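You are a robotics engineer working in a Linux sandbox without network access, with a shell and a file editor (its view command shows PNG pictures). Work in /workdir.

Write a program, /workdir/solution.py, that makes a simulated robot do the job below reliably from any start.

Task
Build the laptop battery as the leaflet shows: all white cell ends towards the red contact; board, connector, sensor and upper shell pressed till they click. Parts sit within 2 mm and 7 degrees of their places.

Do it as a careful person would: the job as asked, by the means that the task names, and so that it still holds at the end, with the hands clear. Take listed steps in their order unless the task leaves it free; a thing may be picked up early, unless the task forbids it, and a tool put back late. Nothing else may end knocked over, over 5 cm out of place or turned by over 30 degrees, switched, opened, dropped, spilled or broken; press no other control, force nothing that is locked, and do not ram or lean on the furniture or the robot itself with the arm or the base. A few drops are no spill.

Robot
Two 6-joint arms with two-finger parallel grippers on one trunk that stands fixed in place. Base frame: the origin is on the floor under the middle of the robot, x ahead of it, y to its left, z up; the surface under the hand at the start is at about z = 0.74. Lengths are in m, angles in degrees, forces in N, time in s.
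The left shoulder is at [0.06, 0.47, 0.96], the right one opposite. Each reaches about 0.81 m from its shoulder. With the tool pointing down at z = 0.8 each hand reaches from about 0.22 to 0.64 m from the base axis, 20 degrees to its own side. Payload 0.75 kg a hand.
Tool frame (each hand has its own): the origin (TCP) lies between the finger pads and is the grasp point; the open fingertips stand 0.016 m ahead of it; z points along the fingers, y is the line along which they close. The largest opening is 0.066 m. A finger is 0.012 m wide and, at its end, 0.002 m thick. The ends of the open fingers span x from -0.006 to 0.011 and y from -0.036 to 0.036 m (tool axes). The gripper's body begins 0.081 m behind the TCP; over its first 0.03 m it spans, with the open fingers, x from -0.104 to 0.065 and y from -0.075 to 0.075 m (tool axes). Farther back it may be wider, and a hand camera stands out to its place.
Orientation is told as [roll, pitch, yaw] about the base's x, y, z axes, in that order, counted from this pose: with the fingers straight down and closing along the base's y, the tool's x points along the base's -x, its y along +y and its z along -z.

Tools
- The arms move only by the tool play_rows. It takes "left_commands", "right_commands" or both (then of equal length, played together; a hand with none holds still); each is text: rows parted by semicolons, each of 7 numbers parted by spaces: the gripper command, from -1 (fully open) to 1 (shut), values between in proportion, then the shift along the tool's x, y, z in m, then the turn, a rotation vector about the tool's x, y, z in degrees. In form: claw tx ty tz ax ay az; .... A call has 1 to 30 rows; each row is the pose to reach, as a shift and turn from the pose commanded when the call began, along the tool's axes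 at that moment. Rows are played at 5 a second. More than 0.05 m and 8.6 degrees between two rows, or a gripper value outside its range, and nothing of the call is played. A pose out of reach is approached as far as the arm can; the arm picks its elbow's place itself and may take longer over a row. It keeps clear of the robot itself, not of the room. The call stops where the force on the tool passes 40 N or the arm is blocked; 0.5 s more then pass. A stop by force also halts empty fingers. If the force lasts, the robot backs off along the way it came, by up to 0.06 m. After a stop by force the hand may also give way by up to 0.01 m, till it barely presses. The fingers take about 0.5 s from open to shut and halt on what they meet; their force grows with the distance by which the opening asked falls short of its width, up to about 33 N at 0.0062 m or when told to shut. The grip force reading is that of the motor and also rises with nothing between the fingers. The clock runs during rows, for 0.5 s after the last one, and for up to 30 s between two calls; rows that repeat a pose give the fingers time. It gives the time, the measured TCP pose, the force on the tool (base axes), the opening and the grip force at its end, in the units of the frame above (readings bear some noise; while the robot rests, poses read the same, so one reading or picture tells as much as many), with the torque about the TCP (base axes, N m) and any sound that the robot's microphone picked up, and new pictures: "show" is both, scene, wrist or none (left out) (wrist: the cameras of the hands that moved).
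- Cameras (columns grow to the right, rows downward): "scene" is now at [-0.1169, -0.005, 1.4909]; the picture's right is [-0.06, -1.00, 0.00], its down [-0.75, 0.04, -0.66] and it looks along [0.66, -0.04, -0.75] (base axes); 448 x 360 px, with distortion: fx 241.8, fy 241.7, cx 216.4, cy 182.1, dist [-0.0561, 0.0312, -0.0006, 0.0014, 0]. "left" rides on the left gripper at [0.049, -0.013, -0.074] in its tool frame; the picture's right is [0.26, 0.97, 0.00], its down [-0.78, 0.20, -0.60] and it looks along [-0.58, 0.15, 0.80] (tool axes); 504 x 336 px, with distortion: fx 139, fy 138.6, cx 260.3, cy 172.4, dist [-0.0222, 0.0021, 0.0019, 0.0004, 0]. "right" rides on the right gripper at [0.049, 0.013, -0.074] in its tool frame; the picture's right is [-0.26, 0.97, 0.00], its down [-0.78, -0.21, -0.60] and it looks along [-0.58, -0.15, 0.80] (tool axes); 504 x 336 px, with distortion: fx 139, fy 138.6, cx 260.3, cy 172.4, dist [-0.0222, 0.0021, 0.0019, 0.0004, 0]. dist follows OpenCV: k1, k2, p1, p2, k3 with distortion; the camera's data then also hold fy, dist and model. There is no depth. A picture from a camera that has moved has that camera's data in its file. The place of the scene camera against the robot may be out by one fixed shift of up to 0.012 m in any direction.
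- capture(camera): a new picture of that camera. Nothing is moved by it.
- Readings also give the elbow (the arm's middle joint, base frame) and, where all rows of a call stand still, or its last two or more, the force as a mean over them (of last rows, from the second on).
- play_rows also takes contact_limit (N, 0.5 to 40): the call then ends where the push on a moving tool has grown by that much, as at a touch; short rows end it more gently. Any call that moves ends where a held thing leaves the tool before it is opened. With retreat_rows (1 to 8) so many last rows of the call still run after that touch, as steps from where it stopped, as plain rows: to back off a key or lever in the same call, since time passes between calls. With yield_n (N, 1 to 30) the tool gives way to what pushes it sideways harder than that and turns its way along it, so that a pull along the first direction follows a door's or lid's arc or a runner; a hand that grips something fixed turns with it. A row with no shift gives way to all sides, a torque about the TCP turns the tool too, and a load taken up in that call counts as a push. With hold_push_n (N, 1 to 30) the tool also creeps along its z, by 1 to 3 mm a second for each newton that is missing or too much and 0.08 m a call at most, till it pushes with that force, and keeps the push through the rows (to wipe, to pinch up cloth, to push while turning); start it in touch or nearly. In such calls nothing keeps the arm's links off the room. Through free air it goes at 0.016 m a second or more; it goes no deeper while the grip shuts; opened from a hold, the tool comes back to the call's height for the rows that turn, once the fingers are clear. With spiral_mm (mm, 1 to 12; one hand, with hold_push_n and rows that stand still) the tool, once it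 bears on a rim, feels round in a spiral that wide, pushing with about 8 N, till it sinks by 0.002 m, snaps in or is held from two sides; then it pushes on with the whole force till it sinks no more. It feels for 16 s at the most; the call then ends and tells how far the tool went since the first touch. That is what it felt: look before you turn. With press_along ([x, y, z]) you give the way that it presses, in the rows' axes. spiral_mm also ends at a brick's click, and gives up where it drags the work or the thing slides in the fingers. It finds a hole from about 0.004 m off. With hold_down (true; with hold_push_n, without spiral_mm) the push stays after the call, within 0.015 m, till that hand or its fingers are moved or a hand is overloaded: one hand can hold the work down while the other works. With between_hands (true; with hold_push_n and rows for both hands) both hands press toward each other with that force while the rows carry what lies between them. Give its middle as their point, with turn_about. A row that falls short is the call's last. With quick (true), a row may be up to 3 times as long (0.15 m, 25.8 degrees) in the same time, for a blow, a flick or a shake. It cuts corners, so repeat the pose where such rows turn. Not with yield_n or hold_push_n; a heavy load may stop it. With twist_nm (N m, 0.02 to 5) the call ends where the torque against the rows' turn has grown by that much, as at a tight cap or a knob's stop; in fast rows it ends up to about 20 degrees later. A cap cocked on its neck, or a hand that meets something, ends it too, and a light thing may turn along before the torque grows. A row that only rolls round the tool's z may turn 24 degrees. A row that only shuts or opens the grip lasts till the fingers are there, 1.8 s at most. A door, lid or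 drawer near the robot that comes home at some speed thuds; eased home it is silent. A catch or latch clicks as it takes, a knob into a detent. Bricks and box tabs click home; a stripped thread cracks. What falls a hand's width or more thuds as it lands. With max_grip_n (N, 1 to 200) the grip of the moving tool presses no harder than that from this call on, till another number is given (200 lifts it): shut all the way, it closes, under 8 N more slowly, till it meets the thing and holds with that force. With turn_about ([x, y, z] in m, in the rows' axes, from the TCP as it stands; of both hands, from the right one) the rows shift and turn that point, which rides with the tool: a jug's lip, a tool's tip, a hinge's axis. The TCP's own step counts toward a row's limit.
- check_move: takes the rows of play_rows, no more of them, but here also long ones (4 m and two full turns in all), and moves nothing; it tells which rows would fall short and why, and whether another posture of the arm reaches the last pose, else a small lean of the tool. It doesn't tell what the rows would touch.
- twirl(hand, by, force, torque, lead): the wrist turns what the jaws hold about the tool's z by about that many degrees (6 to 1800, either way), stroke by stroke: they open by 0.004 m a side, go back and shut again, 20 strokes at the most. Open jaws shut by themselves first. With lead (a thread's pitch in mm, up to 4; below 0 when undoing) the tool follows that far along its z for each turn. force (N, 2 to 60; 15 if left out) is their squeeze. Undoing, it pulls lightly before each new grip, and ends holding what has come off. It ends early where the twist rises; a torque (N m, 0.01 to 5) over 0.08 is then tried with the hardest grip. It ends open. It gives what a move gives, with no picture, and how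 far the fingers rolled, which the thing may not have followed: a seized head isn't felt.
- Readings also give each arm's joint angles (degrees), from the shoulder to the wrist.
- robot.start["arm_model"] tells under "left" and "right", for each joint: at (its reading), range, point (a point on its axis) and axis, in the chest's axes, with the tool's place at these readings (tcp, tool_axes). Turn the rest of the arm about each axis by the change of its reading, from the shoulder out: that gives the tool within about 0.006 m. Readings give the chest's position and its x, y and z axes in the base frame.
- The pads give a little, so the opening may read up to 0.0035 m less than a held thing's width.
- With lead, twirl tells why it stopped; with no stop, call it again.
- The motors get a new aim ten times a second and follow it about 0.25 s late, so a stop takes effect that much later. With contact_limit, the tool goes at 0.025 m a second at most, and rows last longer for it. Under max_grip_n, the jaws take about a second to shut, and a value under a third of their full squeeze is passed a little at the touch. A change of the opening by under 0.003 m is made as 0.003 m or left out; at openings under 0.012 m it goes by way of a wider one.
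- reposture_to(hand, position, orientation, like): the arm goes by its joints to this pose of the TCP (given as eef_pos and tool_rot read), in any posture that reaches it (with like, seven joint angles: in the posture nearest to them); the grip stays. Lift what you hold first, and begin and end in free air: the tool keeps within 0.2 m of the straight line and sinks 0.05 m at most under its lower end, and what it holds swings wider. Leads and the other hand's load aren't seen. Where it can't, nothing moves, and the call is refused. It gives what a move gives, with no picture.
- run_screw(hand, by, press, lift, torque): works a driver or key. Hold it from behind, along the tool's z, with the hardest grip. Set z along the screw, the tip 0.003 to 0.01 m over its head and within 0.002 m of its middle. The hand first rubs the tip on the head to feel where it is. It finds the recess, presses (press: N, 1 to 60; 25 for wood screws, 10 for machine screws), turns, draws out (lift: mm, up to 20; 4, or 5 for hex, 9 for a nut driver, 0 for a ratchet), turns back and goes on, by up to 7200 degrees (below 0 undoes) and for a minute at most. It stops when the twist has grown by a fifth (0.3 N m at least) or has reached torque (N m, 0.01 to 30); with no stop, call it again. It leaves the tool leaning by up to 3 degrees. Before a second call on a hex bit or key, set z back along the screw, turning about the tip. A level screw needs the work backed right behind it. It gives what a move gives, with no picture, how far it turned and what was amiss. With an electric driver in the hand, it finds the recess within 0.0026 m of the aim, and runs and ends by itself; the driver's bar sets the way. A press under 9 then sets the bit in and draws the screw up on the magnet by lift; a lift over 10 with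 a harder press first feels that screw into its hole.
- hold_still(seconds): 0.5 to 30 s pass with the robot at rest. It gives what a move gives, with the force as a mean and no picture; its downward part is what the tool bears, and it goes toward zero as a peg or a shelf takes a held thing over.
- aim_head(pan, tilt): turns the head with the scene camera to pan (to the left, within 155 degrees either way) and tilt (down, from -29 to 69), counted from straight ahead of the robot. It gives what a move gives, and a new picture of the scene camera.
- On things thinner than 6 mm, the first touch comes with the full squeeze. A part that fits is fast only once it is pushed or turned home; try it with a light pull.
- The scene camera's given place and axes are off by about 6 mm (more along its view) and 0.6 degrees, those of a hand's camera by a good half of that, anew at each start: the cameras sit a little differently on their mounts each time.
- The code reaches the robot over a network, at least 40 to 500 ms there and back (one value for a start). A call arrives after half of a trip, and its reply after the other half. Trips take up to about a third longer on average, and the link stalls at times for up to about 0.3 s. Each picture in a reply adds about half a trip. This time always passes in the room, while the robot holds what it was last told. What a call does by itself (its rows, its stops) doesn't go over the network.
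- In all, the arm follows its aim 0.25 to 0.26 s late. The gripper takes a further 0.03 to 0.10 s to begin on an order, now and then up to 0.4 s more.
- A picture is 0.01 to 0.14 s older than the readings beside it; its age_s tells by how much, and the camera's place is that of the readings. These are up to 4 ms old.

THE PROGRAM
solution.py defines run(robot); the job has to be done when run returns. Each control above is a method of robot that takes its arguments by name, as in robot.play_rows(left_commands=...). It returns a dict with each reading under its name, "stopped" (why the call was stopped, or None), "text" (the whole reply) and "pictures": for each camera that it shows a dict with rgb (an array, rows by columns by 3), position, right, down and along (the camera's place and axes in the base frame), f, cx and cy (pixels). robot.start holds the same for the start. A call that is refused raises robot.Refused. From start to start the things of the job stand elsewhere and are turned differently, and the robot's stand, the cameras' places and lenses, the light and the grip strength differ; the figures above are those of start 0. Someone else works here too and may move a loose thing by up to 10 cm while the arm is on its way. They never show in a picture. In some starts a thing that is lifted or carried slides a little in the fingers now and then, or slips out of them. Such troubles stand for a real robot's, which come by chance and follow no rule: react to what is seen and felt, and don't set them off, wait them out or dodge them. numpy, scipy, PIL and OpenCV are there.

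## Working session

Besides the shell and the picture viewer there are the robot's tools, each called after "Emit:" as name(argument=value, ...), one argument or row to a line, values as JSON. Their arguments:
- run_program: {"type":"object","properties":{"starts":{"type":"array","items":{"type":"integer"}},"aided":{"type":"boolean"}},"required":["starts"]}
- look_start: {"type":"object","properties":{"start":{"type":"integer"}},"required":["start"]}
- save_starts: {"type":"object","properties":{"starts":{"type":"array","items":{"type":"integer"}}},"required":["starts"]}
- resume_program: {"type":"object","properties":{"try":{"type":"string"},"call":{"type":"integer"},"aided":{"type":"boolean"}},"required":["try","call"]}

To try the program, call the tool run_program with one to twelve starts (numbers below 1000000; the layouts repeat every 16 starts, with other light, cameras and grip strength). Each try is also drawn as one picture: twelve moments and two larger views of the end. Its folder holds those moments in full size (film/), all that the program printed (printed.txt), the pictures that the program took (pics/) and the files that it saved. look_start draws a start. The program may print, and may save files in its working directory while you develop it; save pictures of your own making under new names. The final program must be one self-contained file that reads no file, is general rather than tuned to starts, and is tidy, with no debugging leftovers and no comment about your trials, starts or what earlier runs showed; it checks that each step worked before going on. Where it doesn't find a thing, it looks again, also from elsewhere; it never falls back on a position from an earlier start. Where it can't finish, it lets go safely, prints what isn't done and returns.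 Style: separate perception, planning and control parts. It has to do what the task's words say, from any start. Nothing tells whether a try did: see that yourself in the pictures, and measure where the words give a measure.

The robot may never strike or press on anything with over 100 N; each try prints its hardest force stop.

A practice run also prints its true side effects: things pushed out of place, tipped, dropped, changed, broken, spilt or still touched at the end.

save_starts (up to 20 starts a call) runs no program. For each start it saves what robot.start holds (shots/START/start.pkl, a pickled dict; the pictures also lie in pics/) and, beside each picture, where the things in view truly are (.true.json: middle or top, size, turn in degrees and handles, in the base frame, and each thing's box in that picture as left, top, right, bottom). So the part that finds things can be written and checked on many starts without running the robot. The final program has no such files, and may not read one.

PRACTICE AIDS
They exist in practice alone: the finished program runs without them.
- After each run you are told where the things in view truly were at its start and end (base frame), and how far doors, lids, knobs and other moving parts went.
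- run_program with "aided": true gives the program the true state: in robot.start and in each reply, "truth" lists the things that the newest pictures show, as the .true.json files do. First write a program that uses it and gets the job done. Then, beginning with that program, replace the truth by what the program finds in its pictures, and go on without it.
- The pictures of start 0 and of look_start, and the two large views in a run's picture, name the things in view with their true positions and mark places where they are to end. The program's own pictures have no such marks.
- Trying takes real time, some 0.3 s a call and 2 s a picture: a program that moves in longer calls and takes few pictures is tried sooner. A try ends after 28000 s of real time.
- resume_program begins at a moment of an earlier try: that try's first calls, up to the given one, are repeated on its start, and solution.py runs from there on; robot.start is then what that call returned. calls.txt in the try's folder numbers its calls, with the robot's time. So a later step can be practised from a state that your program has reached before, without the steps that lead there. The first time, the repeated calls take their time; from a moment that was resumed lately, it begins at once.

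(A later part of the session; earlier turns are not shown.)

```bash
cd /workdir && cat src/g_arm.py && sed -n 1,178p src/b_models.py
```

```text
# ======================================================================================
# Control of one arm
# ======================================================================================

class Trouble(Exception):
    """A step did not go as planned."""


class Ear:
    """A catch snaps as it takes and pops as it lets go. Counts those that hold."""

    def __init__(self):
        self.caught, self.clicked, self.popped_at = 0, False, np.zeros(3)

    def hear(self, text, spot):
        for sound in re.findall("snap|click|pop", " ".join(re.findall("heard.*", text))):
            self.clicked = sound != "pop"
            self.caught += 1 if self.clicked else -1
            self.popped_at = self.popped_at if self.clicked else spot


class Arm:
    """Moves one arm so that its tool truly gets where it is wanted, and takes its pictures."""

    def __init__(self, robot, side, ear):
        self.robot, self.ear, self.side, self.sign = robot, ear, side, 1 if side == "left" else -1
        shoulder = np.add(robot.start["chest position"], robot.start["arm_model"][side]["point"][1])
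        self.chain = Chain(1000 * shoulder)
        self.calibration, self.lag = Calibration(self.chain), Lag()
        self.way, self.opening, self.command = np.zeros(6), OPEN, None
        self.gain, self.mishaps, self.other = 1.0, [], None
        self.read(robot.start)
        self.mount = inv(self.told) @ View(robot.start["pictures"][side]).told

    def read(self, reply):
        turned = Rotation.from_euler("xyz", reply[self.side + "_tool_rot"], degrees=True).as_matrix()
        self.told = pose(turned, 1000 * np.array(reply[self.side + "_eef_pos"])) @ DOWN
        self.q = self.chain.inverse(self.told)
        self.gap = 1000 * reply[self.side + "_finger_gap"]
        self.force = np.linalg.norm(reply[self.side + "_wrist_force"])
        self.calibration.move_to(self.q)
        self.ear.hear(reply["text"], self.told[:3, 3])
        self.reply = reply

    @property
    def tool(self):
        return self.calibration.tool(self.q)

    def solids(self):
        return fingers(self.tool, self.gap) + [(BODY, self.tool)]

    def anchor(self):
        """Rows count from the commanded pose, which is known only after a move to a given pose."""
        for _ in range(4):
            command = self.chain.forward(self.chain.limited(self.q + self.lag.expected(self.q, np.zeros(6))))
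            angles = Rotation.from_matrix((command @ DOWN)[:3, :3]).as_euler("xyz", degrees=True)
            try:
                self.read(self.robot.reposture_to(hand=self.side, position=command[:3, 3] / 1000, orientation=angles,
                                                  like=self.reply[self.side + "_joint angles"]))
                self.command, self.way = command, np.zeros(6)
                return
            except self.robot.Refused:
                note("ANCHOR REFUSED")  #dev
                self.play([shift((10, 0, 12) @ self.told[:3, :3])])
        raise Trouble("the %s arm cannot get free" % self.side)

    def play(self, steps, **extra):
        rows = ";".join("%.4f %.6f %.6f %.6f %.4f %.4f %.4f" % (1 - 2 * self.opening / OPEN, *v[:3] / 1000, *v[3:])
                        for v in map(to_vector, steps))
        try:
            self.read(self.robot.play_rows(**{self.side + "_commands": rows}, **extra))
        except self.robot.Refused as refusal:
            raise Trouble("a move of the %s arm was refused: %s" % (self.side, refusal))

    def commands(self, postures):
        """Commanded poses, near enough to each other, that make up for sag and friction."""
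        poses, last = [self.command], self.q
        for q in postures:
            self.way = np.where(abs(q - last) > 0.04, np.sign(q - last), self.way)
            goal = self.chain.limited(q + self.lag.expected(q, self.way))
            poses += between(poses[-1], self.chain.forward(goal), 48, 8.4)
            last = q
        return poses[1:]

    def run(self, postures, rest=1, free=True, show=False):
        """Pass through joint postures. In free air, the rest of the lag is learnt."""
        if self.command is None:
            self.anchor()
        start, poses = self.q, self.commands(postures)
        poses += [poses[-1] if poses else self.command] * (rest + show)
        while poses:
            now, poses = poses[:20], poses[20:]
            self.play(inv(self.command) @ now, **{"show": "wrist"} if show and not poses else {})
            self.command = now[-1]
            trace_call(self, free)  #dev
            stopped = self.reply["stopped"]
            if stopped:
                self.other.command, self.other.gap = None, 1000 * self.reply[self.other.side + "_finger_gap"]
            if stopped or "out of reach" in self.reply["text"]:
                self.command, free = None, False
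                if len(postures) and (stopped or poses or distance(self.told, now[-1])[0] > 25):
                    self.mishaps.append(self.tool)
                    raise Trouble("the %s arm was stopped" % self.side)
        if free and len(postures):
            self.lag.learn(self.q, self.way, self.chain.inverse(self.command) - self.q, abs(self.q - start).max())
        return self.view() if show else None

    def view(self):
        picture = self.reply["pictures"].get(self.side) or self.robot.capture(camera=self.side)["pictures"][self.side]
        view = View(picture, self.gain)
        view.arm, view.q, view.gap = self, self.q, self.gap
        trace_view(view)  #dev
        return self.place(view)

    def place(self, view):
        """Give one of this arm's pictures its pose, by what is now known of the arm."""
        self.calibration.move_to(view.q)
        view.tool = self.calibration.tool(view.q)
        view.pose = view.tool @ self.mount
        return view

    def move(self, goal, step=30.0, **how):
        return self.run(self.calibration.posture(np.array(between(self.tool, goal, step))), **how)

    def bear(self, goal, force, rows=2, **how):
        """Aim for a pose and, as far as something is in the way, push on it with a force."""
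        q = self.calibration.posture(goal)
        start = self.q if self.command is None else self.chain.inverse(self.command) - self.lag.expected(self.q, self.way)
        end = q + self.chain.give(q, force)
        return self.run(start + np.linspace(0, 1, rows + 1)[1:, None] * (end - start), free=False, **how)

    def relax(self):
        """Stay in place and push on nothing."""
        self.way = np.zeros(6)
        self.run([self.q], free=False)

    def miss(self, goal, point=TIP):
        """From where a point of the tool is to where it would be at the goal."""
        return (goal @ point)[:3, 3] - (self.tool @ point)[:3, 3]

    def settle(self, goal, tolerance=0.8, point=TIP, tries=4, free=True):
        """The joints stick and slip, so a pose is approached again until it is met."""
        for _ in range(tries):
            if np.linalg.norm(self.miss(goal, point) / tolerance) < 1:
                return
            self.move(goal, free=free)

    def grip(self, opening, rest=3, show=False):
        self.opening = opening
        return self.run([], rest, show=show)
# ======================================================================================
# What the things look like. Every part has its origin in its middle and, when it is in
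# place, the axes of the base frame. Tones are told against a table of TABLE_TONE.
# ======================================================================================

TABLE_TONE = np.array([130.0, 130.0, 130.0])
GREY, DARK, BLACK, METAL = (122, 121, 121), (58, 58, 58), (45, 44, 43), (200, 196, 190)
RED, WHITE, LABEL, PINK = (190, 72, 68), (222, 217, 206), (230, 230, 225), (185, 125, 140)
YELLOW, BLUE, ORANGE, GREEN = (205, 177, 55), (75, 115, 192), (225, 132, 65), (68, 156, 91)


def finger_shape(side):
    """One finger of a shut gripper in the tool frame; its inner face is toed in."""
    def inner(x, z):
        return x, side * (0.1 + 0.102 * (16 - z)), z

    def outer(x, z):
        return x, side * (1.5 + 0.44 * (16 - max(z, -38))), z

    face = [(7.8, 16), (-2.1, 16), (-24.6, -45), (18.1, -38)]
    loop = [(19 + 6.8 * np.cos(a), -51.5 + 6.8 * np.sin(a)) for a in np.radians([-90, -60, -30, 0, 25, 50])]
    shape = Shape().box((-19, 17.3), (side * 6.8, side * 24.5), (-85, -57), BLACK, False)
    for corners in (face + [(-25.6, -57), (18.1, -57)], loop + [face[3], (0, -57)]):
        shape.hull([f(*corner) for corner in corners for f in (inner, outer)], BLACK)
    return shape.lines([(inner(*face[0]), inner(*face[1])), (inner(*face[1]), inner(*face[2])),
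                        (inner(*face[0]), inner(*face[3])), (outer(*face[0]), outer(*face[3])),
                        (inner(*face[0]), outer(*face[0])), (inner(1, -0.8), inner(-17.6, -53.7)),
                        (inner(1, -0.8), inner(9, -42))])


OPEN, SHUT = 66.0, 0.15
DOWN = np.diag([-1.0, 1, -1, 1])
TIP = shift(3, 0, 16)
FINGERS = {side: finger_shape(side) for side in (-1, 1)}


def fingers(tool, gap):
    return [(shape, tool @ shift(0, side * gap / 2, 0)) for side, shape in FINGERS.items()]


def grey(tone):
    return tone, tone, tone


def shell_shape():
    """The lower shell; its origin is on the table under its middle."""
    shape = Shape().box((-28, 15.75), (-112, 112), (0, 2.05), grey(108), False)
    shape.box((15.75, 28), (-112, 112), (0, 2.05), grey(52), False)
    shape.box((28, 34), (-112, 112), (-1, 0), grey(75), False)
    for k in (-1, 1):
        shape.box((k * 26.65, k * 28), (-112, 112), (0, 9), grey(105), False)
        shape.box((-28, 28), (k * 110.65, k * 112), (0, 9), grey(105), False)
        shape.box((k * 25, k * 26.65), (-110.65, 110.65), (0, 11.1), grey(112), False)
        shape.box((-26.65, 26.65), (k * 109.1, k * 110.65), (0, 11.1), grey(112), False)
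        shape.box((-25, 15.75), (k * 107.55, k * 109.1), (2.05, 8.25), DARK if k > 0 else RED)
    for x, y, z in (28, 112, (0, 9)), (26.65, 110.65, (9, 11.1)), (25, 109.1, (2.05, 11.1)):
        shape.lines(Shape().box((-x, x), (-y, y), z, GREY).edges)
    shape.box((15.75, 18), (-109.1, 109.1), (2.05, 11), GREY)
    for y in (-102.2, -99.45), (-82.75, -79.95), (-75.15, -72.4), (-37.7, -34), (-2.1, 0.6), (101.45, 104.2):
        shape.box((18, 25), y, (2.05, 9.7), grey(110))
    for y in (-70, 0, 70):
        shape.box((-6.1, -3.1), (y - 32.65, y + 32.65), (2.05, 10.5), grey(135))
        for k, x in itertools.product((-1, 1), ((-25, -23.2), (13.95, 15.75))):
            shape.box(x, (y + k * 32.65, y + k * 31.1), (2.05, 4), grey(70))
    return shape


def nest_shape():
    shape = Shape().box((34.15, 39.55), (-113, 113), (0, 4.25), METAL)
    for k in (-1, 1):
        for x in (-34.15, 34.15), (34.15, 39.55):
            shape.box(x, (k * 113, k * 128), (0, 4.25), METAL)
        for x in (-34.15, -28.87), (28.87, 34.15):
            shape.box(x, (k * 96.3, k * 113), (0, 4.25), METAL)
    return shape


SHELL, NEST = shell_shape(), nest_shape()
SHELL_SOLID = Shape().box((-28, 28), (-112, 112), (0, 11.1), GREY).box((-34, 39.5), (-128, 128), (0, 4.25), GREY)
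TRUNK = Shape().box((-100, 145), (-600, 600), (600, 920), BLACK)
FLOOR, RIM, REST_HEIGHT = 2.05, 11.1, 6.0


UPRIGHT, FACE_UP, FACE_DOWN = np.eye(4), turn(Y, 90), turn(Y, -90)


def turned(rest, step=180, axis=Z):
    return [turn(axis, angle) @ rest for angle in range(0, 360, step)]


class Mark(collections.namedtuple("Mark", "colour height width length rests middle", defaults=[(0, 0, 0)])):
    """A patch of colour over the table, the ways in which a part may lie along it, and where it is on the part."""


class Kind:
    """A kind of part.
    places: where it goes in the lower shell (x, y, turn).
    marks: how it shows from afar as it is laid out, and how else after a fall.
    alike: turns that change nothing. twins: turns that change only its looks.
    mouth, tilt: how high over its seat it meets its neighbours, and how steeply it is led in.
    catch: how high over its seat it is held up till it is pressed and clicks; 0 if it has no catch.
    plain: how plainly it shows against the lower shell, and so how far a picture of it there is trusted."""

    def __init__(self, name, shape, half, places, marks, alike=(UPRIGHT,), twins=(),
                 mouth=7.65, tilt=10.0, catch=0.0, base=FLOOR, plain=0.8):
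        self.name, self.shape, self.half = name, shape, np.array(half, float)
        self.places = [shift(x, y, base + half[2]) @ turn(Z, angle) for x, y, angle in places]
        self.marks, self.alike, self.twins = marks, np.array(alike), np.array([UPRIGHT, *twins])
        self.mouth, self.tilt, self.catch, self.plain = mouth, tilt, catch, plain
        self.cloud = self.half * np.array(list(itertools.product((-1, 1), np.linspace(-1, 1, 3 + int(half[1] / 8)), (-1, 1))))
        self.solid = Shape().hull(np.concatenate(shape.corners).clip(-self.half, self.half), GREY)

    def height(self, T):
        """How high its middle is over the ground when it is turned so."""
        return self.half[2] if self is CELL else np.abs(T[2, :3]) @ self.half


def contact(name, colour, places, glare=0.0, plain=0.4):
    """Bright things look a little larger than they are, by their glare."""
    shape = Shape().box(*np.outer(np.add((2, 20, 9), glare), (-1, 1)), colour)
    for k in (-1, 1):
        shape.patch((2 + glare) * k, (-16, 16), (-4.5, 4.5), grey(150))
    marks = Mark(colour, 22, 6, 40, [UPRIGHT]), Mark(colour, 6, 18, 40, [FACE_UP])
    return Kind(name, shape, (2, 20, 9), [(-4.6, y, 90) for y in places], marks, alike=turned(UPRIGHT),
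                mouth=RIM - FLOOR, plain=plain)


CHIPS = -32.0, 0.0, 32.0


def board_shape():
    shape = Shape().box((-1, 1), (-50, 50), (-4.4, 9), YELLOW).box((-3.1, 3.1), (-50, 50), (-9, -4.4), grey(68))
    for k, y in itertools.product((-1, 1), CHIPS):
        shape.box((k, 2.55 * k), (y - 6.9, y + 6.9), (-2.2, 6), grey(78))
    return shape


PIN_PITCH = 4.1


def connector_shape():
    shape = Shape().box((-3, 3), (-17, 17), (-12, 12), BLUE)
    for y in PIN_PITCH * np.arange(-3, 4):
        shape.box((-2, 2), (y - 0.8, y + 0.8), (12, 12.02), (200, 180, 130), False)
    return shape


def sensor_shape():
    return Shape().box((-3.3, 3.3), (-8.3, 8.3), (-9.3, 9.3), ORANGE).patch(-3.3, (-5.2, 5.2), (-2.7, 5.9), (190, 185, 180))


def cell_shape():
    return Rod(9, (-32.5, -23.7, 32.5), (WHITE, GREEN)).disc(0, 0.39, grey(160)).disc(-1, 0.84, grey(160))


def lid_shape():
    shape = Shape().box((-28, 28), (-112, 112), (-7.5, 7.5), grey(114))
    return shape.patch((-20.05, 14.15), (-25.4, 95.15), 7.5, LABEL).patch((17.8, 25.3), (-72.4, -37.7), 7.5, BLACK)


MINUS = contact("minus contact", grey(50), [105], plain=0.2)
BRIDGE = contact("bridge contact", WHITE, [35, -35], 0.13)
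PLUS = contact("plus contact", RED, [-105])
BOARD = Kind("control board", board_shape(), (3.1, 50, 9), [(21.5, 51.0, 0)],
             [Mark(YELLOW, 7, 14, 100, turned(FACE_UP), (0, 0, 2))], twins=[turn(X, 180)], tilt=4.0, catch=1.0)
CONNECTOR = Kind("connector", connector_shape(), (3, 17, 12), [(21.5, -55.05, 0)],
                 [Mark(BLUE, 7, 24, 34, [FACE_UP]), Mark(BLUE, 20, 8, 34, [UPRIGHT])], twins=[turn(X, 180)], catch=4.0)
SENSOR = Kind("heat sensor", sensor_shape(), (3, 8, 9), [(21.5, -91.1, 0)],
              [Mark(ORANGE, 7, 18, 18, turned(FACE_UP, 90)), Mark(ORANGE, 7, 18, 18, turned(FACE_DOWN, 90)[:2] + [UPRIGHT])],
              twins=[turn(X, a) for a in (90, 180, 270)], tilt=17.0, catch=1.0)
CELL = Kind("battery cell", cell_shape(), (9, 32.5, 9),
            [(x, y, 0) for x in (6.35, -15.55) for y in (70, 0, -70)], [Mark(GREEN, 11, 18, 56, turned(UPRIGHT), (0, 4.4, 0))],
            alike=turned(UPRIGHT, 10, Y), twins=[shift(0, 8.8, 0) @ turn(Z, 180)], mouth=18.0, tilt=7.0)
LID = Kind("upper battery shell", lid_shape(), (28, 112, 7.5), [(0, 0, 0)],
           [Mark(LABEL, 15, 34, 120, turned(UPRIGHT), (-3, 35, 7.5))], twins=[shift(-5.9, 69.75, 0) @ turn(Z, 180)],
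           mouth=17.0, tilt=0.7, catch=1.0, base=9.0)
CONTACTS = MINUS, BRIDGE, PLUS
KINDS = *CONTACTS, BOARD, CONNECTOR, SENSOR, CELL, LID
```

```bash
cd /workdir && cat src/f_plan.py
```

```text
# ======================================================================================
# Planning: grasps, room for the hand, and ways through the air
# ======================================================================================

FINGER_POINTS = np.array([(x, y, z) for z in (16, 13, 10, 6, 1, -6, -16, -32, -55)
                          for x in np.linspace(max(-2.1 - 0.37 * (16 - z), -25.6), 7.8 + 0.22 * (16 - z), 3)
                          for y in (0.1 + 0.102 * (16 - z), 1.5 + 0.44 * (16 - max(z, -38)))])
BODY = Shape().box((-104, 68), (-75, 75), (-125, -79), BLACK).box((-45, 45), (-45, 45), (-240, -111), BLACK)
BODY_CORNERS = np.array([(x, y, -79) for x in np.linspace(-104, 68, 8) for y in np.linspace(-75, 75, 7)]
                        + [(x, y, -125) for x in (-104, -18, 68) for y in (-75, 0, 75)]
                        + [(x, y, z) for x in (-45, 45) for y in (-45, 45) for z in (-170, -240)])
BODY_POINTS = np.array([*itertools.product((-34, -3, 28), np.linspace(-76, 76, 7), [-77]),
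                        *itertools.product((-34, 28), (-76, -38, 38, 76), [-108]),
                        *itertools.product((42, 64), (-25, 0, 25), [-66]), (64, -25, -92), (64, 25, -92),
                        *itertools.product((-62, -85), (-24, 0, 24), [-82]),
                        *itertools.product([-118], (-24, 0, 24), (-98, -135)),
                        *itertools.product((-42, 42), (-42, 0, 42), (-170, -240))])


def finger_cloud(openings):
    """The points of both fingers, for each opening."""
    one = FINGER_POINTS + np.multiply.outer(np.asarray(openings, float) / 2, Y)[..., None, :]
    return np.concatenate([one, one * [1, -1, 1]], -2)


def hand_cloud(opening):
    return np.r_[finger_cloud(opening), BODY_POINTS]


def clearance(points, solids):
    """The least distance of each set of points from (shape, pose) solids, up to 30 mm."""
    flat = points.reshape(-1, 3)
    least = np.full(len(flat), 30.0)
    for shape, T in solids:
        corners = apply(T, np.concatenate(shape.corners))
        near = np.flatnonzero(flat[:, 2] < corners[:, 2].max() + 30)
        near = near[((flat[near] > corners.min(0) - 30) & (flat[near] < corners.max(0) + 30)).all(1)]
        if len(near):
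            least[near] = np.minimum(least[near], shape.clearance(apply(inv(T), flat[near])))
    return least.reshape(points.shape[:-1]).min(-1)


def pointing(tip, yaw=0.0, lean=0.0, towards=0.0):
    """The tool pose with the fingertips at a place, pointing down and, by lean, towards a heading."""
    return shift(tip) @ turn(Z, towards) @ turn(Y, -lean) @ turn(Z, yaw - towards) @ DOWN @ inv(TIP)


def drawn_back(tool, way):
    return tool @ shift(0, 0, -way)


def spread_for(width):
    """The opening with which fingers come to a part of that width."""
    return np.minimum(np.where(width < 10, width + 12, width + 9.5), OPEN)


def loosened(kind, width):
    """The opening with which fingers leave a part."""
    return np.minimum(width + (4 if kind is CELL else 9), OPEN)


def hands_apart(tool, width, tools, widths, spare):
    """How much room a hand leaves each of some others on one part, while either is open."""
    room = np.full(len(tools), np.inf)
    for opening, openings in (width, spread_for(widths)), (spread_for(width), widths):
        theirs, mine = inv(tool) @ tools, inv(tools) @ tool
        bodies = np.minimum(BODY.clearance(apply(theirs, BODY_CORNERS)), BODY.clearance(apply(mine, BODY_CORNERS)))
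        room = np.minimum(room, bodies.min(1) / 3 - 1.5 - spare)
        for points, gap in ((apply(theirs, finger_cloud(openings)), opening),
                            (apply(mine, finger_cloud(opening)), openings[:, None])):
            room = np.minimum(room, BODY.clearance(points).min(1) - 6)
            points[..., 1] = np.abs(points[..., 1]) - gap / 2
            room = np.minimum(room, FINGERS[1].clearance(points).min(1))
    return room


class Grasp(collections.namedtuple("Grasp", "arm tool width in_air", defaults=[False])):
    """An arm's hold on a part: the tool's pose in the part's frame, the width in the fingers,
    and whether the part is taken from the other hand or from the table."""


class Grasps:
    """All ways to hold a kind of part, with a cost for being off the middle or aslant."""

    def __init__(self, kind):
        half, found = kind.half, []
        for close, entry, side in itertools.product(range(3), range(3), (-1, 1)):
            if close == entry or half[close] > 29 or (kind in (CELL, LID) and (close, entry, side) != (0, 2, 1)):
                continue
            along = 3 - close - entry
            last = half[along] - (8.5 if kind is CELL else 5)
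            offsets = np.linspace(-last, last, 2 * int(last / 12) + 3)
            if kind is BOARD and close == 0:
                offsets = CHIPS if entry == 2 else ()
            across, normal = np.eye(3)[close], side * np.eye(3)[entry]
            for lean, offset, flip in itertools.product(range(-40, 41, 10), offsets, (-1, 1)):
                corner = 5 * abs(np.sin(np.radians(lean)))
                depth = min({CELL: 12.0, LID: 9.0}.get(kind, 7.0), 2 * half[entry] - corner)
                ahead = apply(turn(across, lean), -normal)
                tip = normal * (half[entry] - depth) + offset * np.eye(3)[along]
                axes = np.c_[np.cross(flip * across, ahead), flip * across, ahead]
                cost = (lean / (35 if half[entry] > 4 else 25)) ** 2 + 2 * (offset / (half[along] + 15)) ** 2
                found.append((pose(axes, tip) @ inv(TIP), 2 * half[close], cost))
        self.tools, self.widths, self.costs = map(np.array, zip(*found))
        self.spun = kind.alike[:, None] @ self.tools
        self.sides = kind.alike if kind is CELL else [UPRIGHT, FACE_UP, FACE_DOWN, *(turn(X, a) for a in (90, 180, 270))]

    def side_for(self, tool):
        """How a part comes to lie when it is set down by a hand that holds it so."""
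        return min(self.sides, key=lambda side: (side @ tool)[2, 2])

    def passing(self, tool, width, spare=0.0):
        """For each grasp: the cost of taking the part over with it from a hand that holds it so,
        and the tool pose for that. Plans for later keep some room to spare."""
        spun = self.spun[::1 + len(self.spun) // 20]
        apart = np.degrees(np.arccos((spun[..., :3, 2] @ tool[:3, 2]).clip(-1, 1)))
        able = (apart > 65) & (apart < 135) & (np.linalg.norm((spun @ TIP - tool @ TIP)[..., :3, 3], axis=-1) > 5)
        room = np.zeros(able.shape)
        room[able] = hands_apart(tool, width, spun[able], np.broadcast_to(self.widths, able.shape)[able], spare)
        room /= np.where(np.abs(spun[..., :3, 1] @ tool[:3, 1]) > 0.8, 4, 1)
        cost = np.where(room > 1, 2 / room.clip(1, 6) + ((apart - 95) / 50) ** 2, np.inf)
        return cost.min(0), spun[cost.argmin(0), np.arange(len(self.tools))]

    def cost_like(self, tool):
        return self.costs[np.linalg.norm((self.spun - tool)[..., :3, :] / (1, 1, 1, 30), axis=(2, 3)).min(0).argmin()]

    @functools.lru_cache(maxsize=None)
    def passing_from(self, index):
        return self.passing(self.tools[index], self.widths[index], 2.5)


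GRASPS = {kind: Grasps(kind) for kind in KINDS}


class Entry:
    """The way of a part into its seat with one end, the toe, ahead of the other, the heel.
    deep: how high the toe is as it slides. low, slant: its height and the share of the tilt as the heel goes in.
    Neither may bring the part to bear on its catch. last: where it is let go; a cell's fingers must stay
    above the parts beside it."""

    State = collections.namedtuple("State", "toe heel back across")

    def __init__(self, kind, seat, end):
        self.kind, self.seat, self.end = kind, seat, end
        self.toe, self.heel = (shift(0, side * kind.half[1], -kind.half[2]) for side in (end, -end))
        self.ahead, self.aside = end * seat[:3, 1], seat[:3, 0]
        rise = 2 * kind.half[1] * np.sin(np.radians(kind.tilt))
        self.deep = max(kind.mouth - rise, kind.catch - 0.3 * rise)
        self.slant = min(0.6, (kind.mouth - kind.catch - 2.4) / (0.7 * rise))
        self.low = max(self.deep - 1, kind.catch - 0.3 * self.slant * rise - 0.5)
        self.last = self.pose(11.5, across=-1) if kind is CELL else seat

    def pose(self, height, tilt=0.0, back=0.0, across=0.0, yaw=0.0):
        """The part with its toe that far over, behind and beside its place, and a share of the tilt."""
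        tilted = about(self.toe, [0, 0, 0, -self.end * tilt * self.kind.tilt, 0, 0])
        return self.seat @ shift(across, -self.end * back, height) @ tilted @ turn(Z, yaw)

    def state(self, T):
        toe, heel = ((inv(self.seat @ point) @ T @ point)[:3, 3] for point in (self.toe, self.heel))
        return self.State(toe[2], heel[2], -self.end * toe[1], toe[0])

    def strayed(self, T):
        """Whether a flat part is beside its slot."""
        return self.kind is not CELL and abs(self.state(T).across) > 3.4


class Planner:
    """Plans within what the bench knows."""

    REGRASP, FEW = 2.0, 14

    def __init__(self, bench, arms):
        self.bench, self.arms, self.tried = bench, arms, []

    @staticmethod
    def closeness(tools, poses, way):
        """For a stack of tool poses: from 0 for each that is far from some poses to 1 for each that is the same."""
        return sum(np.exp(-np.linalg.norm((tools - T)[..., :3, :] / (0.6, 0.6, 0.6, way), axis=(-2, -1))) for T in poses)

    def stand_cost(self, arm, tools, openings, but=None, spare=1.0):
        """What it costs to have the tool at a stack of poses; infinite where it cannot be.
        Plans for later keep something to spare, so that a closer look does not upset them."""
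        cost, able = np.full(tools.shape[:-2], np.inf), tools[..., 2, 2] < -0.6 - 0.06 * spare
        margin = np.zeros(able.shape)
        margin[able] = np.minimum(arm.calibration.margin(tools[able]),
                                  arm.calibration.margin(drawn_back(tools[able], 35)) + 1)
        able &= margin > 2.5 * spare
        if able.any():
            solids, chosen = self.bench.solids(but), tools[able]
            tips, body = apply(chosen, finger_cloud(np.broadcast_to(openings, able.shape)[able])), apply(chosen, BODY_POINTS)
            beside = clearance(tips, solids)
            over = np.minimum(clearance(body, solids), body[..., 2].min(1) - TABLE_Z)
            cramped = self.bench.clutter.cost(tips, body) if self.bench.clutter else 0
            cost[able] = np.where((tips[..., 2].min(1) > TABLE_Z - 5 + 2 * spare) & (beside > spare - 0.8) & (over > 6 * spare),
                                  2 / (1 + beside.clip(0)) ** 2 + 8 / over.clip(3) + 4 / margin[able].clip(2)
                                  + 3 * (1 + chosen[:, 2, 2]) + cramped + 10 * self.closeness(chosen, arm.mishaps, 60),
                                  np.inf)
        return cost

    def pick_costs(self, arm, part, but=None):
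        """For each symmetry and grasp. A grasp like one that has been tried in vain costs more, and
        so does one with a finger higher than the other: a cell would roll out under it."""
        grasps = GRASPS[part.kind]
        tools = part.lying @ grasps.spun
        return (self.stand_cost(arm, tools, spread_for(grasps.widths), but or part) + grasps.costs
                + 2 * self.closeness(tools, self.tried, 20) + 50 * np.abs(tools[..., 2, 1]) ** 3)

    def place_costs(self, arm, part, place, tools, widths, spare=1.0):
        """For each end that may lead, each symmetry and each of the tool poses."""
        kind, costs = part.kind, []
        tools = np.where((widths < 2 * kind.half[0] + 1)[:, None, None], kind.alike[:, None] @ tools, np.eye(4))
        entries = [Entry(kind, self.bench.seat(place), end) for end in (1, -1)]
        openings = loosened(kind, widths) + 4 * spare * (kind is CELL)
        home = self.stand_cost(arm, entries[0].last @ tools, openings, part, spare)
        for entry in entries:
            costs.append(np.full(home.shape, np.inf))
            able = np.isfinite(home)
            leading = entry.pose(entry.deep, 1, 1.5) @ tools[able]
            costs[-1][able] = 0.6 * home[able] + 3 * self.closeness(leading, self.tried, 20) + 0.4 * self.stand_cost(
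                arm, leading, np.broadcast_to(widths, able.shape)[able], part, spare)
        return np.array(costs)

    def entry(self, part, place):
        """The cost, the symmetry and the way for putting a part in as it is held; or None."""
        costs = self.place_costs(part.holder, part, place, inv(part.in_hand)[None], np.array([part.width]), 0.0)[..., 0]
        end, spin = np.unravel_index(costs.argmin(), costs.shape)
        if np.isfinite(costs.min()):
            return costs.min(), inv(part.kind.alike[spin]), Entry(part.kind, self.bench.seat(place), (1, -1)[end])

    def holds(self, part, place):
        """The least cost of bringing a part to its place, and the series of grasps for that: it may change
        hands twice, of which the first time by way of the table. If it is held, that grasp is the first."""
        grasps, plans, starts = GRASPS[part.kind], [(np.inf, None)], []
        ends = {arm: self.place_costs(arm, part, place, grasps.tools, grasps.widths).min((0, 1)) + 2 * grasps.costs
                for arm in self.arms}
        if part.holder:
            held, direct = Grasp(part.holder, inv(part.in_hand), part.width), self.entry(part, place)
            starts.append((0.0, held, UPRIGHT, lambda: grasps.passing(held.tool, held.width)))
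            plans += [(direct[0] + 2 * grasps.cost_like(held.tool), [held])] if direct else []
        for arm in () if part.holder else self.arms:
            costs = self.pick_costs(arm, part)
            spins, costs = part.kind.alike[costs.argmin(0)], costs.min(0)
            for k in {*self.cheapest(costs), *self.cheapest(costs + ends[arm])[:1]}:
                grasp = Grasp(arm, spins[k] @ grasps.tools[k], grasps.widths[k])
                starts.append((costs[k], grasp, spins[k], functools.partial(grasps.passing_from, k)))
                plans.append((costs[k] + ends[arm][k], [grasp]))
        best, fee = min(plans, key=lambda plan: plan[0]), self.REGRASP + 0.5 * part.regrasps
        starts.sort(key=lambda start: start[0])
        for cost, *start in starts:
            best = self.by_hand_over(part, ends, best, fee, cost + fee + 5 * (part.kind is LID), *start)
        for cost, grasp, *_ in starts[:4]:
            best = self.by_stopover(part, ends, best, fee, cost + fee + grasps.cost_like(grasp.tool), grasp)
        return best

    def by_hand_over(self, part, ends, best, fee, start, grasp, spin, passing):
        """The best plan so far, or a better one in which the other hand takes over from that grasp."""
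        grasps, giver, taker = GRASPS[part.kind], grasp.arm, grasp.arm.other
        if start + min(ends[taker].min(), fee + ends[giver].min()) >= best[0]:
            return best
        onward, tools = passing()
        options = [(start + (onward + ends[taker])[k], k, None) for k in self.cheapest(onward + ends[taker])[:3]]
        for last in self.cheapest(ends[giver]) if part.kind not in (CELL, LID) else ():
            rest = start + fee + ends[giver][last]
            if rest < best[0]:
                via = onward + grasps.costs + grasps.passing_from(last)[0]
                options += [(rest + via[k], k, last) for k in self.cheapest(via)[:2]]
        for cost, k, last in sorted(options, key=lambda option: option[0]):
            series = [grasp, Grasp(taker, spin @ tools[k], grasps.widths[k], True)]
            series += [] if last is None else [Grasp(giver, spin @ grasps.tools[last], grasps.widths[last], True)]
            if cost < best[0] and all(self.meeting(*pair) is not None for pair in zip(series, series[1:])):
                return cost, series
        return best

    def by_stopover(self, part, ends, best, fee, start, grasp):
        """The best plan so far, or a better one in which the part is set down from that grasp."""
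        grasps, options = GRASPS[part.kind], []
        above = np.where((part.kind is CELL) | ((grasps.side_for(grasp.tool) @ grasps.tools)[:, 2, 2] < -0.7), 0, np.inf)
        for arm in self.arms:
            options += [(ends[arm][k], [Grasp(arm, grasps.tools[k], grasps.widths[k])])
                        for k in self.cheapest(ends[arm] + above)[:2]]
            for last in self.cheapest(np.where(above, ends[arm], np.inf))[:4] if start + fee + 1 < best[0] else ():
                via = fee + ends[arm][last] + grasps.costs + grasps.passing_from(last)[0] + above
                options += [(via[k], [Grasp(arm.other, grasps.tools[k], grasps.widths[k]),
                                      Grasp(arm, grasps.tools[last], grasps.widths[last], True)])
                            for k in self.cheapest(via)[:1]]
        for cost, series in sorted(options, key=lambda option: option[0]):
            if start + cost + 1 < best[0] and (len(series) == 1 or self.meeting(*series) is not None):
                cost += start + self.stopover(part, grasp, series[0])[0]
                best = min(best, (cost, [grasp, *series]), key=lambda plan: plan[0])
        return best

    def cheapest(self, costs):
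        order = np.argsort(costs)[:self.FEW]
        return order[np.isfinite(costs[order])].tolist()

    def trial_poses(self):
        chance, poses = np.random.default_rng(0), np.tile(np.eye(4), (20000, 1, 1))
        poses[:, :3, :3] = Rotation.random(len(poses), chance).as_matrix()
        poses[:, :3, 3] = chance.uniform((330, -50, 830), (420, 50, 980), (len(poses), 3))
        return poses

    def meeting(self, giving, taking):
        """A pose in the air for a part, at which both hands can hold it; or None."""
        poses = self.trial_poses
        for grasp in giving, taking:
            ahead = poses[:, :3, :3] @ grasp.tool[:3, 2]
            poses = poses[(ahead[:, 2] < -0.2) & (ahead[:, 1] * grasp.arm.sign < -0.3)]
        cost = 0.008 * poses[:, 2, 3]
        for grasp in giving, taking:
            tools, calibration = poses @ grasp.tool, grasp.arm.calibration
            margin = np.minimum(calibration.margin(tools), calibration.margin(drawn_back(tools, 60)))
            body = apply(tools, BODY_CORNERS[[0, 6, 49, 55, 56, 58, 62, 64]]).min(1)
            able = (margin > 6) & (body[:, 2] > TABLE_Z + 50) & (body[:, 0] > 180)
            cost += np.where(able, 10 / margin.clip(1) + (1 + tools[:, 2, 2]) ** 2 + np.abs(tools[:, 0, 2] - 0.2), np.inf)
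        return poses[cost.argmin()] if np.isfinite(cost).any() else None

    def room_for(self, part, poses):
        """How much bare table there is round a part at each of some poses. A lost part may still be where it was."""
        points, lost = apply(poses, part.kind.cloud), [(kind.solid, T) for kind, T in self.bench.decoys]
        return np.minimum(self.bench.clutter.at(self.bench.clutter.room, points).min(1),
                          clearance(points, self.bench.solids(part) + lost))

    def stopover(self, part, giving, taking=None):
        """The cost and the pose of a place on the table where a hand can set a part down, and
        where it can be taken again with a given grasp. If it is only to be got rid of, it may be let go askew."""
        kind, chance, side = part.kind, np.random.default_rng(0), GRASPS[part.kind].side_for(giving.tool)
        if not taking and (side @ giving.tool)[2, 2] > -0.75:
            side = pose((DOWN @ inv(giving.tool))[:3, :3])
        tips = apply(side @ giving.tool, finger_cloud(spread_for(giving.width)))
        poses = np.tile(np.eye(4), (8000, 1, 1))
        poses[:, :3, :3] = Chain.spin(2, chance.uniform(-180, 180, len(poses)))
        poses[:, :2, 3] = chance.uniform((285, -300), (640, 300), (len(poses), 2))
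        poses[:, 2, 3] = TABLE_Z + max(kind.height(side), -2.9 - tips[:, 2].min())
        holds = [giving._replace(tool=side @ giving.tool)]
        holds += [taking if kind is CELL else taking._replace(tool=side @ taking.tool)] if taking else []
        for arm, tool, *_ in holds:
            poses = poses[arm.calibration.margin(poses @ tool) > 4]
        room = self.room_for(part, poses @ side) if len(poses) else np.zeros(0)
        poses, room = poses[room > 8][:300], room[room > 8][:300]
        cost = 12 / room + sum(self.stand_cost(arm, poses @ tool, spread_for(width), part) for arm, tool, width, _ in holds)
        return (cost.min(), poses[cost.argmin()] @ side) if np.isfinite(cost).any() else (np.inf, None)

    def touch(self, part, points, yaws=range(0, 360, 30)):
        """The cost, the arm and the tool pose for bringing shut fingers to the first of some points on a part,
        and on to the others."""
        tools = np.array([pointing(points[0], yaw, lean, towards) for yaw in yaws
                          for lean, towards in [(0, 0), *itertools.product(range(8, 49, 8), range(-90, 91, 15))]])
        costs = np.array([np.mean([self.stand_cost(arm, shift(point - points[0]) @ tools, 0.0, part, 0.5)
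                                   for point in points], 0) for arm in self.arms])
        arm, k = np.unravel_index(costs.argmin(), costs.shape)
        return costs.min(), self.arms[arm], tools[k]

    def pull(self, part):
        """A way to shift a part with the fingertips to where it is easier to grip, or at least nearer: the arm,
        the tool pose behind the part, the shift and where the part will then lie; or None."""
        def remoteness(T):
            return min(np.linalg.norm(T[:3, 3] - arm.chain.shoulder) for arm in self.arms)

        T, clutter, best = part.lying, self.bench.clutter, (np.inf, None)
        for side in (shift(T[:3, 3]) @ turn(Z, heading(T[:3, 1]) + 90 * quarter) for quarter in range(4)):
            half = np.abs(apply(inv(side) @ T, np.concatenate(part.kind.shape.corners))).max(0)
            spread, options = 0.64 * (half[0] ** 2 + half[1] ** 2), []
            for lever, length in itertools.product(np.linspace(8 - half[1], half[1] - 8, 5) if half[1] > 30 else [0.0],
                                                   (18, 32, 55, 80)):
                share = length / (lever ** 2 + spread)
                moved = about(side, [-share * spread, 0, 0, 0, 0, np.degrees(share * lever)]) @ T
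                moved[2, 3] = clutter.at(clutter.ground, moved[:3, 3]) + part.kind.height(T)
                moved = Part(part.kind, moved)
                pick = min(self.pick_costs(arm, moved, part).min() for arm in self.arms)
                cost = (min(pick, 15 + (remoteness(moved.lying) - remoteness(T)) / 20) + length / 60 + 2 * (half[0] > 2 * half[1])
                        + 0.3 * max(10 - self.room_for(part, moved.lying[None])[0], 0))
                options += [(cost, lever, length, moved.lying, gap) for gap in (16, 12, 8)]
            for cost, lever, length, lying, gap in sorted(options, key=lambda option: option[0]):
                if cost - gap / 4 + 0.5 < best[0]:
                    tip = apply(side, (half[0] + gap - 7 * (part.kind is CELL), lever, max(half[2] - 2, 3 - half[2])))
                    touch, arm, tool = self.touch(part, [tip, tip - (length + gap / 2) * side[:3, 0]])
                    if cost + touch - gap / 4 < best[0]:
                        best = cost + touch - gap / 4, (arm, tool, -(length + gap / 2) * side[:3, 0], lying)
        return best[1]

    def sights(self, arm, seed):
        """Five poses from which a hand sees much of the lower shell, in postures as unlike as may be."""
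        chance, shell = np.random.default_rng(seed), self.bench.shell
        tools = np.array([pointing(shell[:3, 3] + (x, arm.sign * y, z), *angles) for x, y, z, *angles in
                          chance.uniform((-90, 0, 55, -180, 0, -180), (30, 170, 90, 180, 30, 180), (2000, 6))])
        tools = tools[np.isfinite(self.stand_cost(arm, tools, OPEN))]
        seen = apply(inv(tools) @ shell, [(x, y, 10) for x in (-25, 25) for y in np.linspace(-110, 110, 12)])
        seen = ((abs(seen[..., 0] - 57) < 53) & (abs(seen[..., 1]) < 130)).sum(1)
        tools = tools[seen >= np.percentile(seen, 70)]
        q = arm.calibration.posture(tools) * [2, 2, 1, 2, 2, 0.6]
        chosen = [abs(q[:, 3:] - [0, 140, 0]).sum(1).argmin()]
        for _ in range(4):
            chosen.append(np.linalg.norm(q[:, None] - q[chosen], axis=2).min(1).argmax())
        return tools[sorted(chosen, key=lambda k: q[k, 5])]

    def best_sights(self, arm, tools, costs, apart):
        """Up to three of some poses for looking from, well apart from each other."""
        costs = (costs + self.stand_cost(arm, tools, OPEN) + self.bench.clutter.depth(apply(tools, hand_cloud(OPEN)))
                 + abs(arm.calibration.posture(tools)[:, 5]) / 90)
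        chosen = []
        while len(chosen) < 3 and costs.min() < 9:
            chosen.append(tools[costs.argmin()])
            costs[np.linalg.norm(tools[:, :2, 3] - chosen[-1][:2, 3], axis=1) < apart] = np.inf
        return chosen

    def tools_round(self, spot, low, high, lean, count):
        """Poses by chance, with the fingertips in a box round a spot on the table."""
        chance = np.random.default_rng(len(self.bench.decoys))
        offsets, angles = chance.uniform(low, high, (count, 3)), chance.uniform((-180, 0, -180), (180, lean, 180), (count, 3))
        return np.array([pointing(np.r_[spot[:2], TABLE_Z] + offset, *angle) for offset, angle in zip(offsets, angles)])

    def closer_sights(self, arm, spot):
        """Low poses from which a hand sees the table round a spot."""
        tools = self.tools_round(spot, (-110, -110, 70), (70, 110, 120), 30, 1000)
        aim = apply(inv(tools), [np.r_[spot[:2], TABLE_Z]])[:, 0]
        return self.best_sights(arm, tools, np.hypot(aim[:, 0] - 55, aim[:, 1]) / 20, 70)

    def side_sights(self, arm, part):
        """Poses from which a hand sees one of a part's long edges squarely and at full length."""
        T, half = part.lying, part.kind.half
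        tools, worth = self.tools_round(T[:3, 3], (-80, -80, 15), (80, 80, 60), 45, 6000), []
        for side in 1, -1:
            ends = apply(inv(tools) @ T, half * [(0, -1, side), (0, 1, side)])
            rays, seen = ends - arm.mount[:3, 3], apply(inv(arm.mount), ends)
            pixels = seen[..., :2] / seen[..., 2:].clip(1)
            free = np.isinf(cast(fingers(UPRIGHT, OPEN), arm.mount[:3, 3], rays.reshape(-1, 3))[0]).reshape(-1, 2)
            facing = -side * (rays.mean(1) * (T[:3, 2] @ tools[:, :3, :3])).sum(1) / np.linalg.norm(rays.mean(1), axis=1)
            shown = (facing > 0.5) & (free & (np.abs(pixels) < (1.5, 1.05)).all(-1)).all(1)
            worth.append(shown * facing * np.linalg.norm(pixels[:, 0] - pixels[:, 1], axis=1))
        worth = np.max(worth, 0) * (clearance(apply(tools, hand_cloud(OPEN)), self.bench.solids()) > 10)
        return self.best_sights(arm, tools, 1 / (worth + 1e-6), 30)

    def route(self, arm, goal):
        """Joint postures from where the arm is to a pose, on the lowest way that clears everything."""
        ends = arm.q, arm.calibration.posture(goal)
        held = [part for part in self.bench.parts if part.holder is arm]
        cloud = np.concatenate([hand_cloud(arm.opening)] + [apply(part.in_hand, part.kind.cloud) for part in held])
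        best = None
        for height in (0, 70, 110, 160, 220) if self.bench.clutter else (100,):
            vias = [ends[0], *(self.raised(arm, q, height) for q in ends), ends[1]]
            path = np.concatenate([self.joint_steps(arm, a, b) for a, b in zip(vias, vias[1:]) if a is not b])
            if not self.bench.clutter:
                return path
            points = apply(arm.calibration.tool(np.r_[[ends[0]], path]), cloud)
            solid = np.minimum(clearance(points, self.bench.solids() + arm.other.solids()), points[..., 2].min(1) - TABLE_Z)
            way, lack = [np.linalg.norm(points[:, 0] - points[k, 0], axis=1) for k in (0, -1)], 0
            for weight, room in (3, solid), (1, 30 - self.bench.clutter.depth(points - 20 * Z)):
                wanted = np.minimum(room[0] + 0.2 * way[0], room[-1] + 0.2 * way[1]).clip(max=31) - 3
                lack += weight * (wanted - room).clip(0).max()
            if lack <= 0:
                return path
            if best is None or lack < best[0] - 1:
                best = lack, path
        return best[1]

    @staticmethod
    def raised(arm, q, height):
        """The posture with the fingertips at least that high over the table."""
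        tool = arm.calibration.tool(q)
        lift = TABLE_Z + height - (tool @ TIP)[2, 3]
        if lift <= 0:
            return q
        inward = unit((arm.chain.shoulder - tool[:3, 3]) * (1, 1, 0))
        tools = np.array([shift(lift * Z + way * inward) @ tool for way in range(0, 100, 5)])
        return arm.calibration.posture(tools[arm.calibration.margin(tools).clip(max=4).argmax()]).clip(Chain.LOW, Chain.HIGH)

    @staticmethod
    def joint_steps(arm, a, b):
        sweep = arm.chain.forward(a + np.linspace(0, 1, 13)[:, None] * (b - a))
        length, angle = np.sum([distance(A, B) for A, B in zip(sweep, sweep[1:])], 0)
        count = int(max(length / 36, angle / 7.5)) + 1
        return a + np.linspace(0, 1, count + 1)[1:, None] * (b - a)
```

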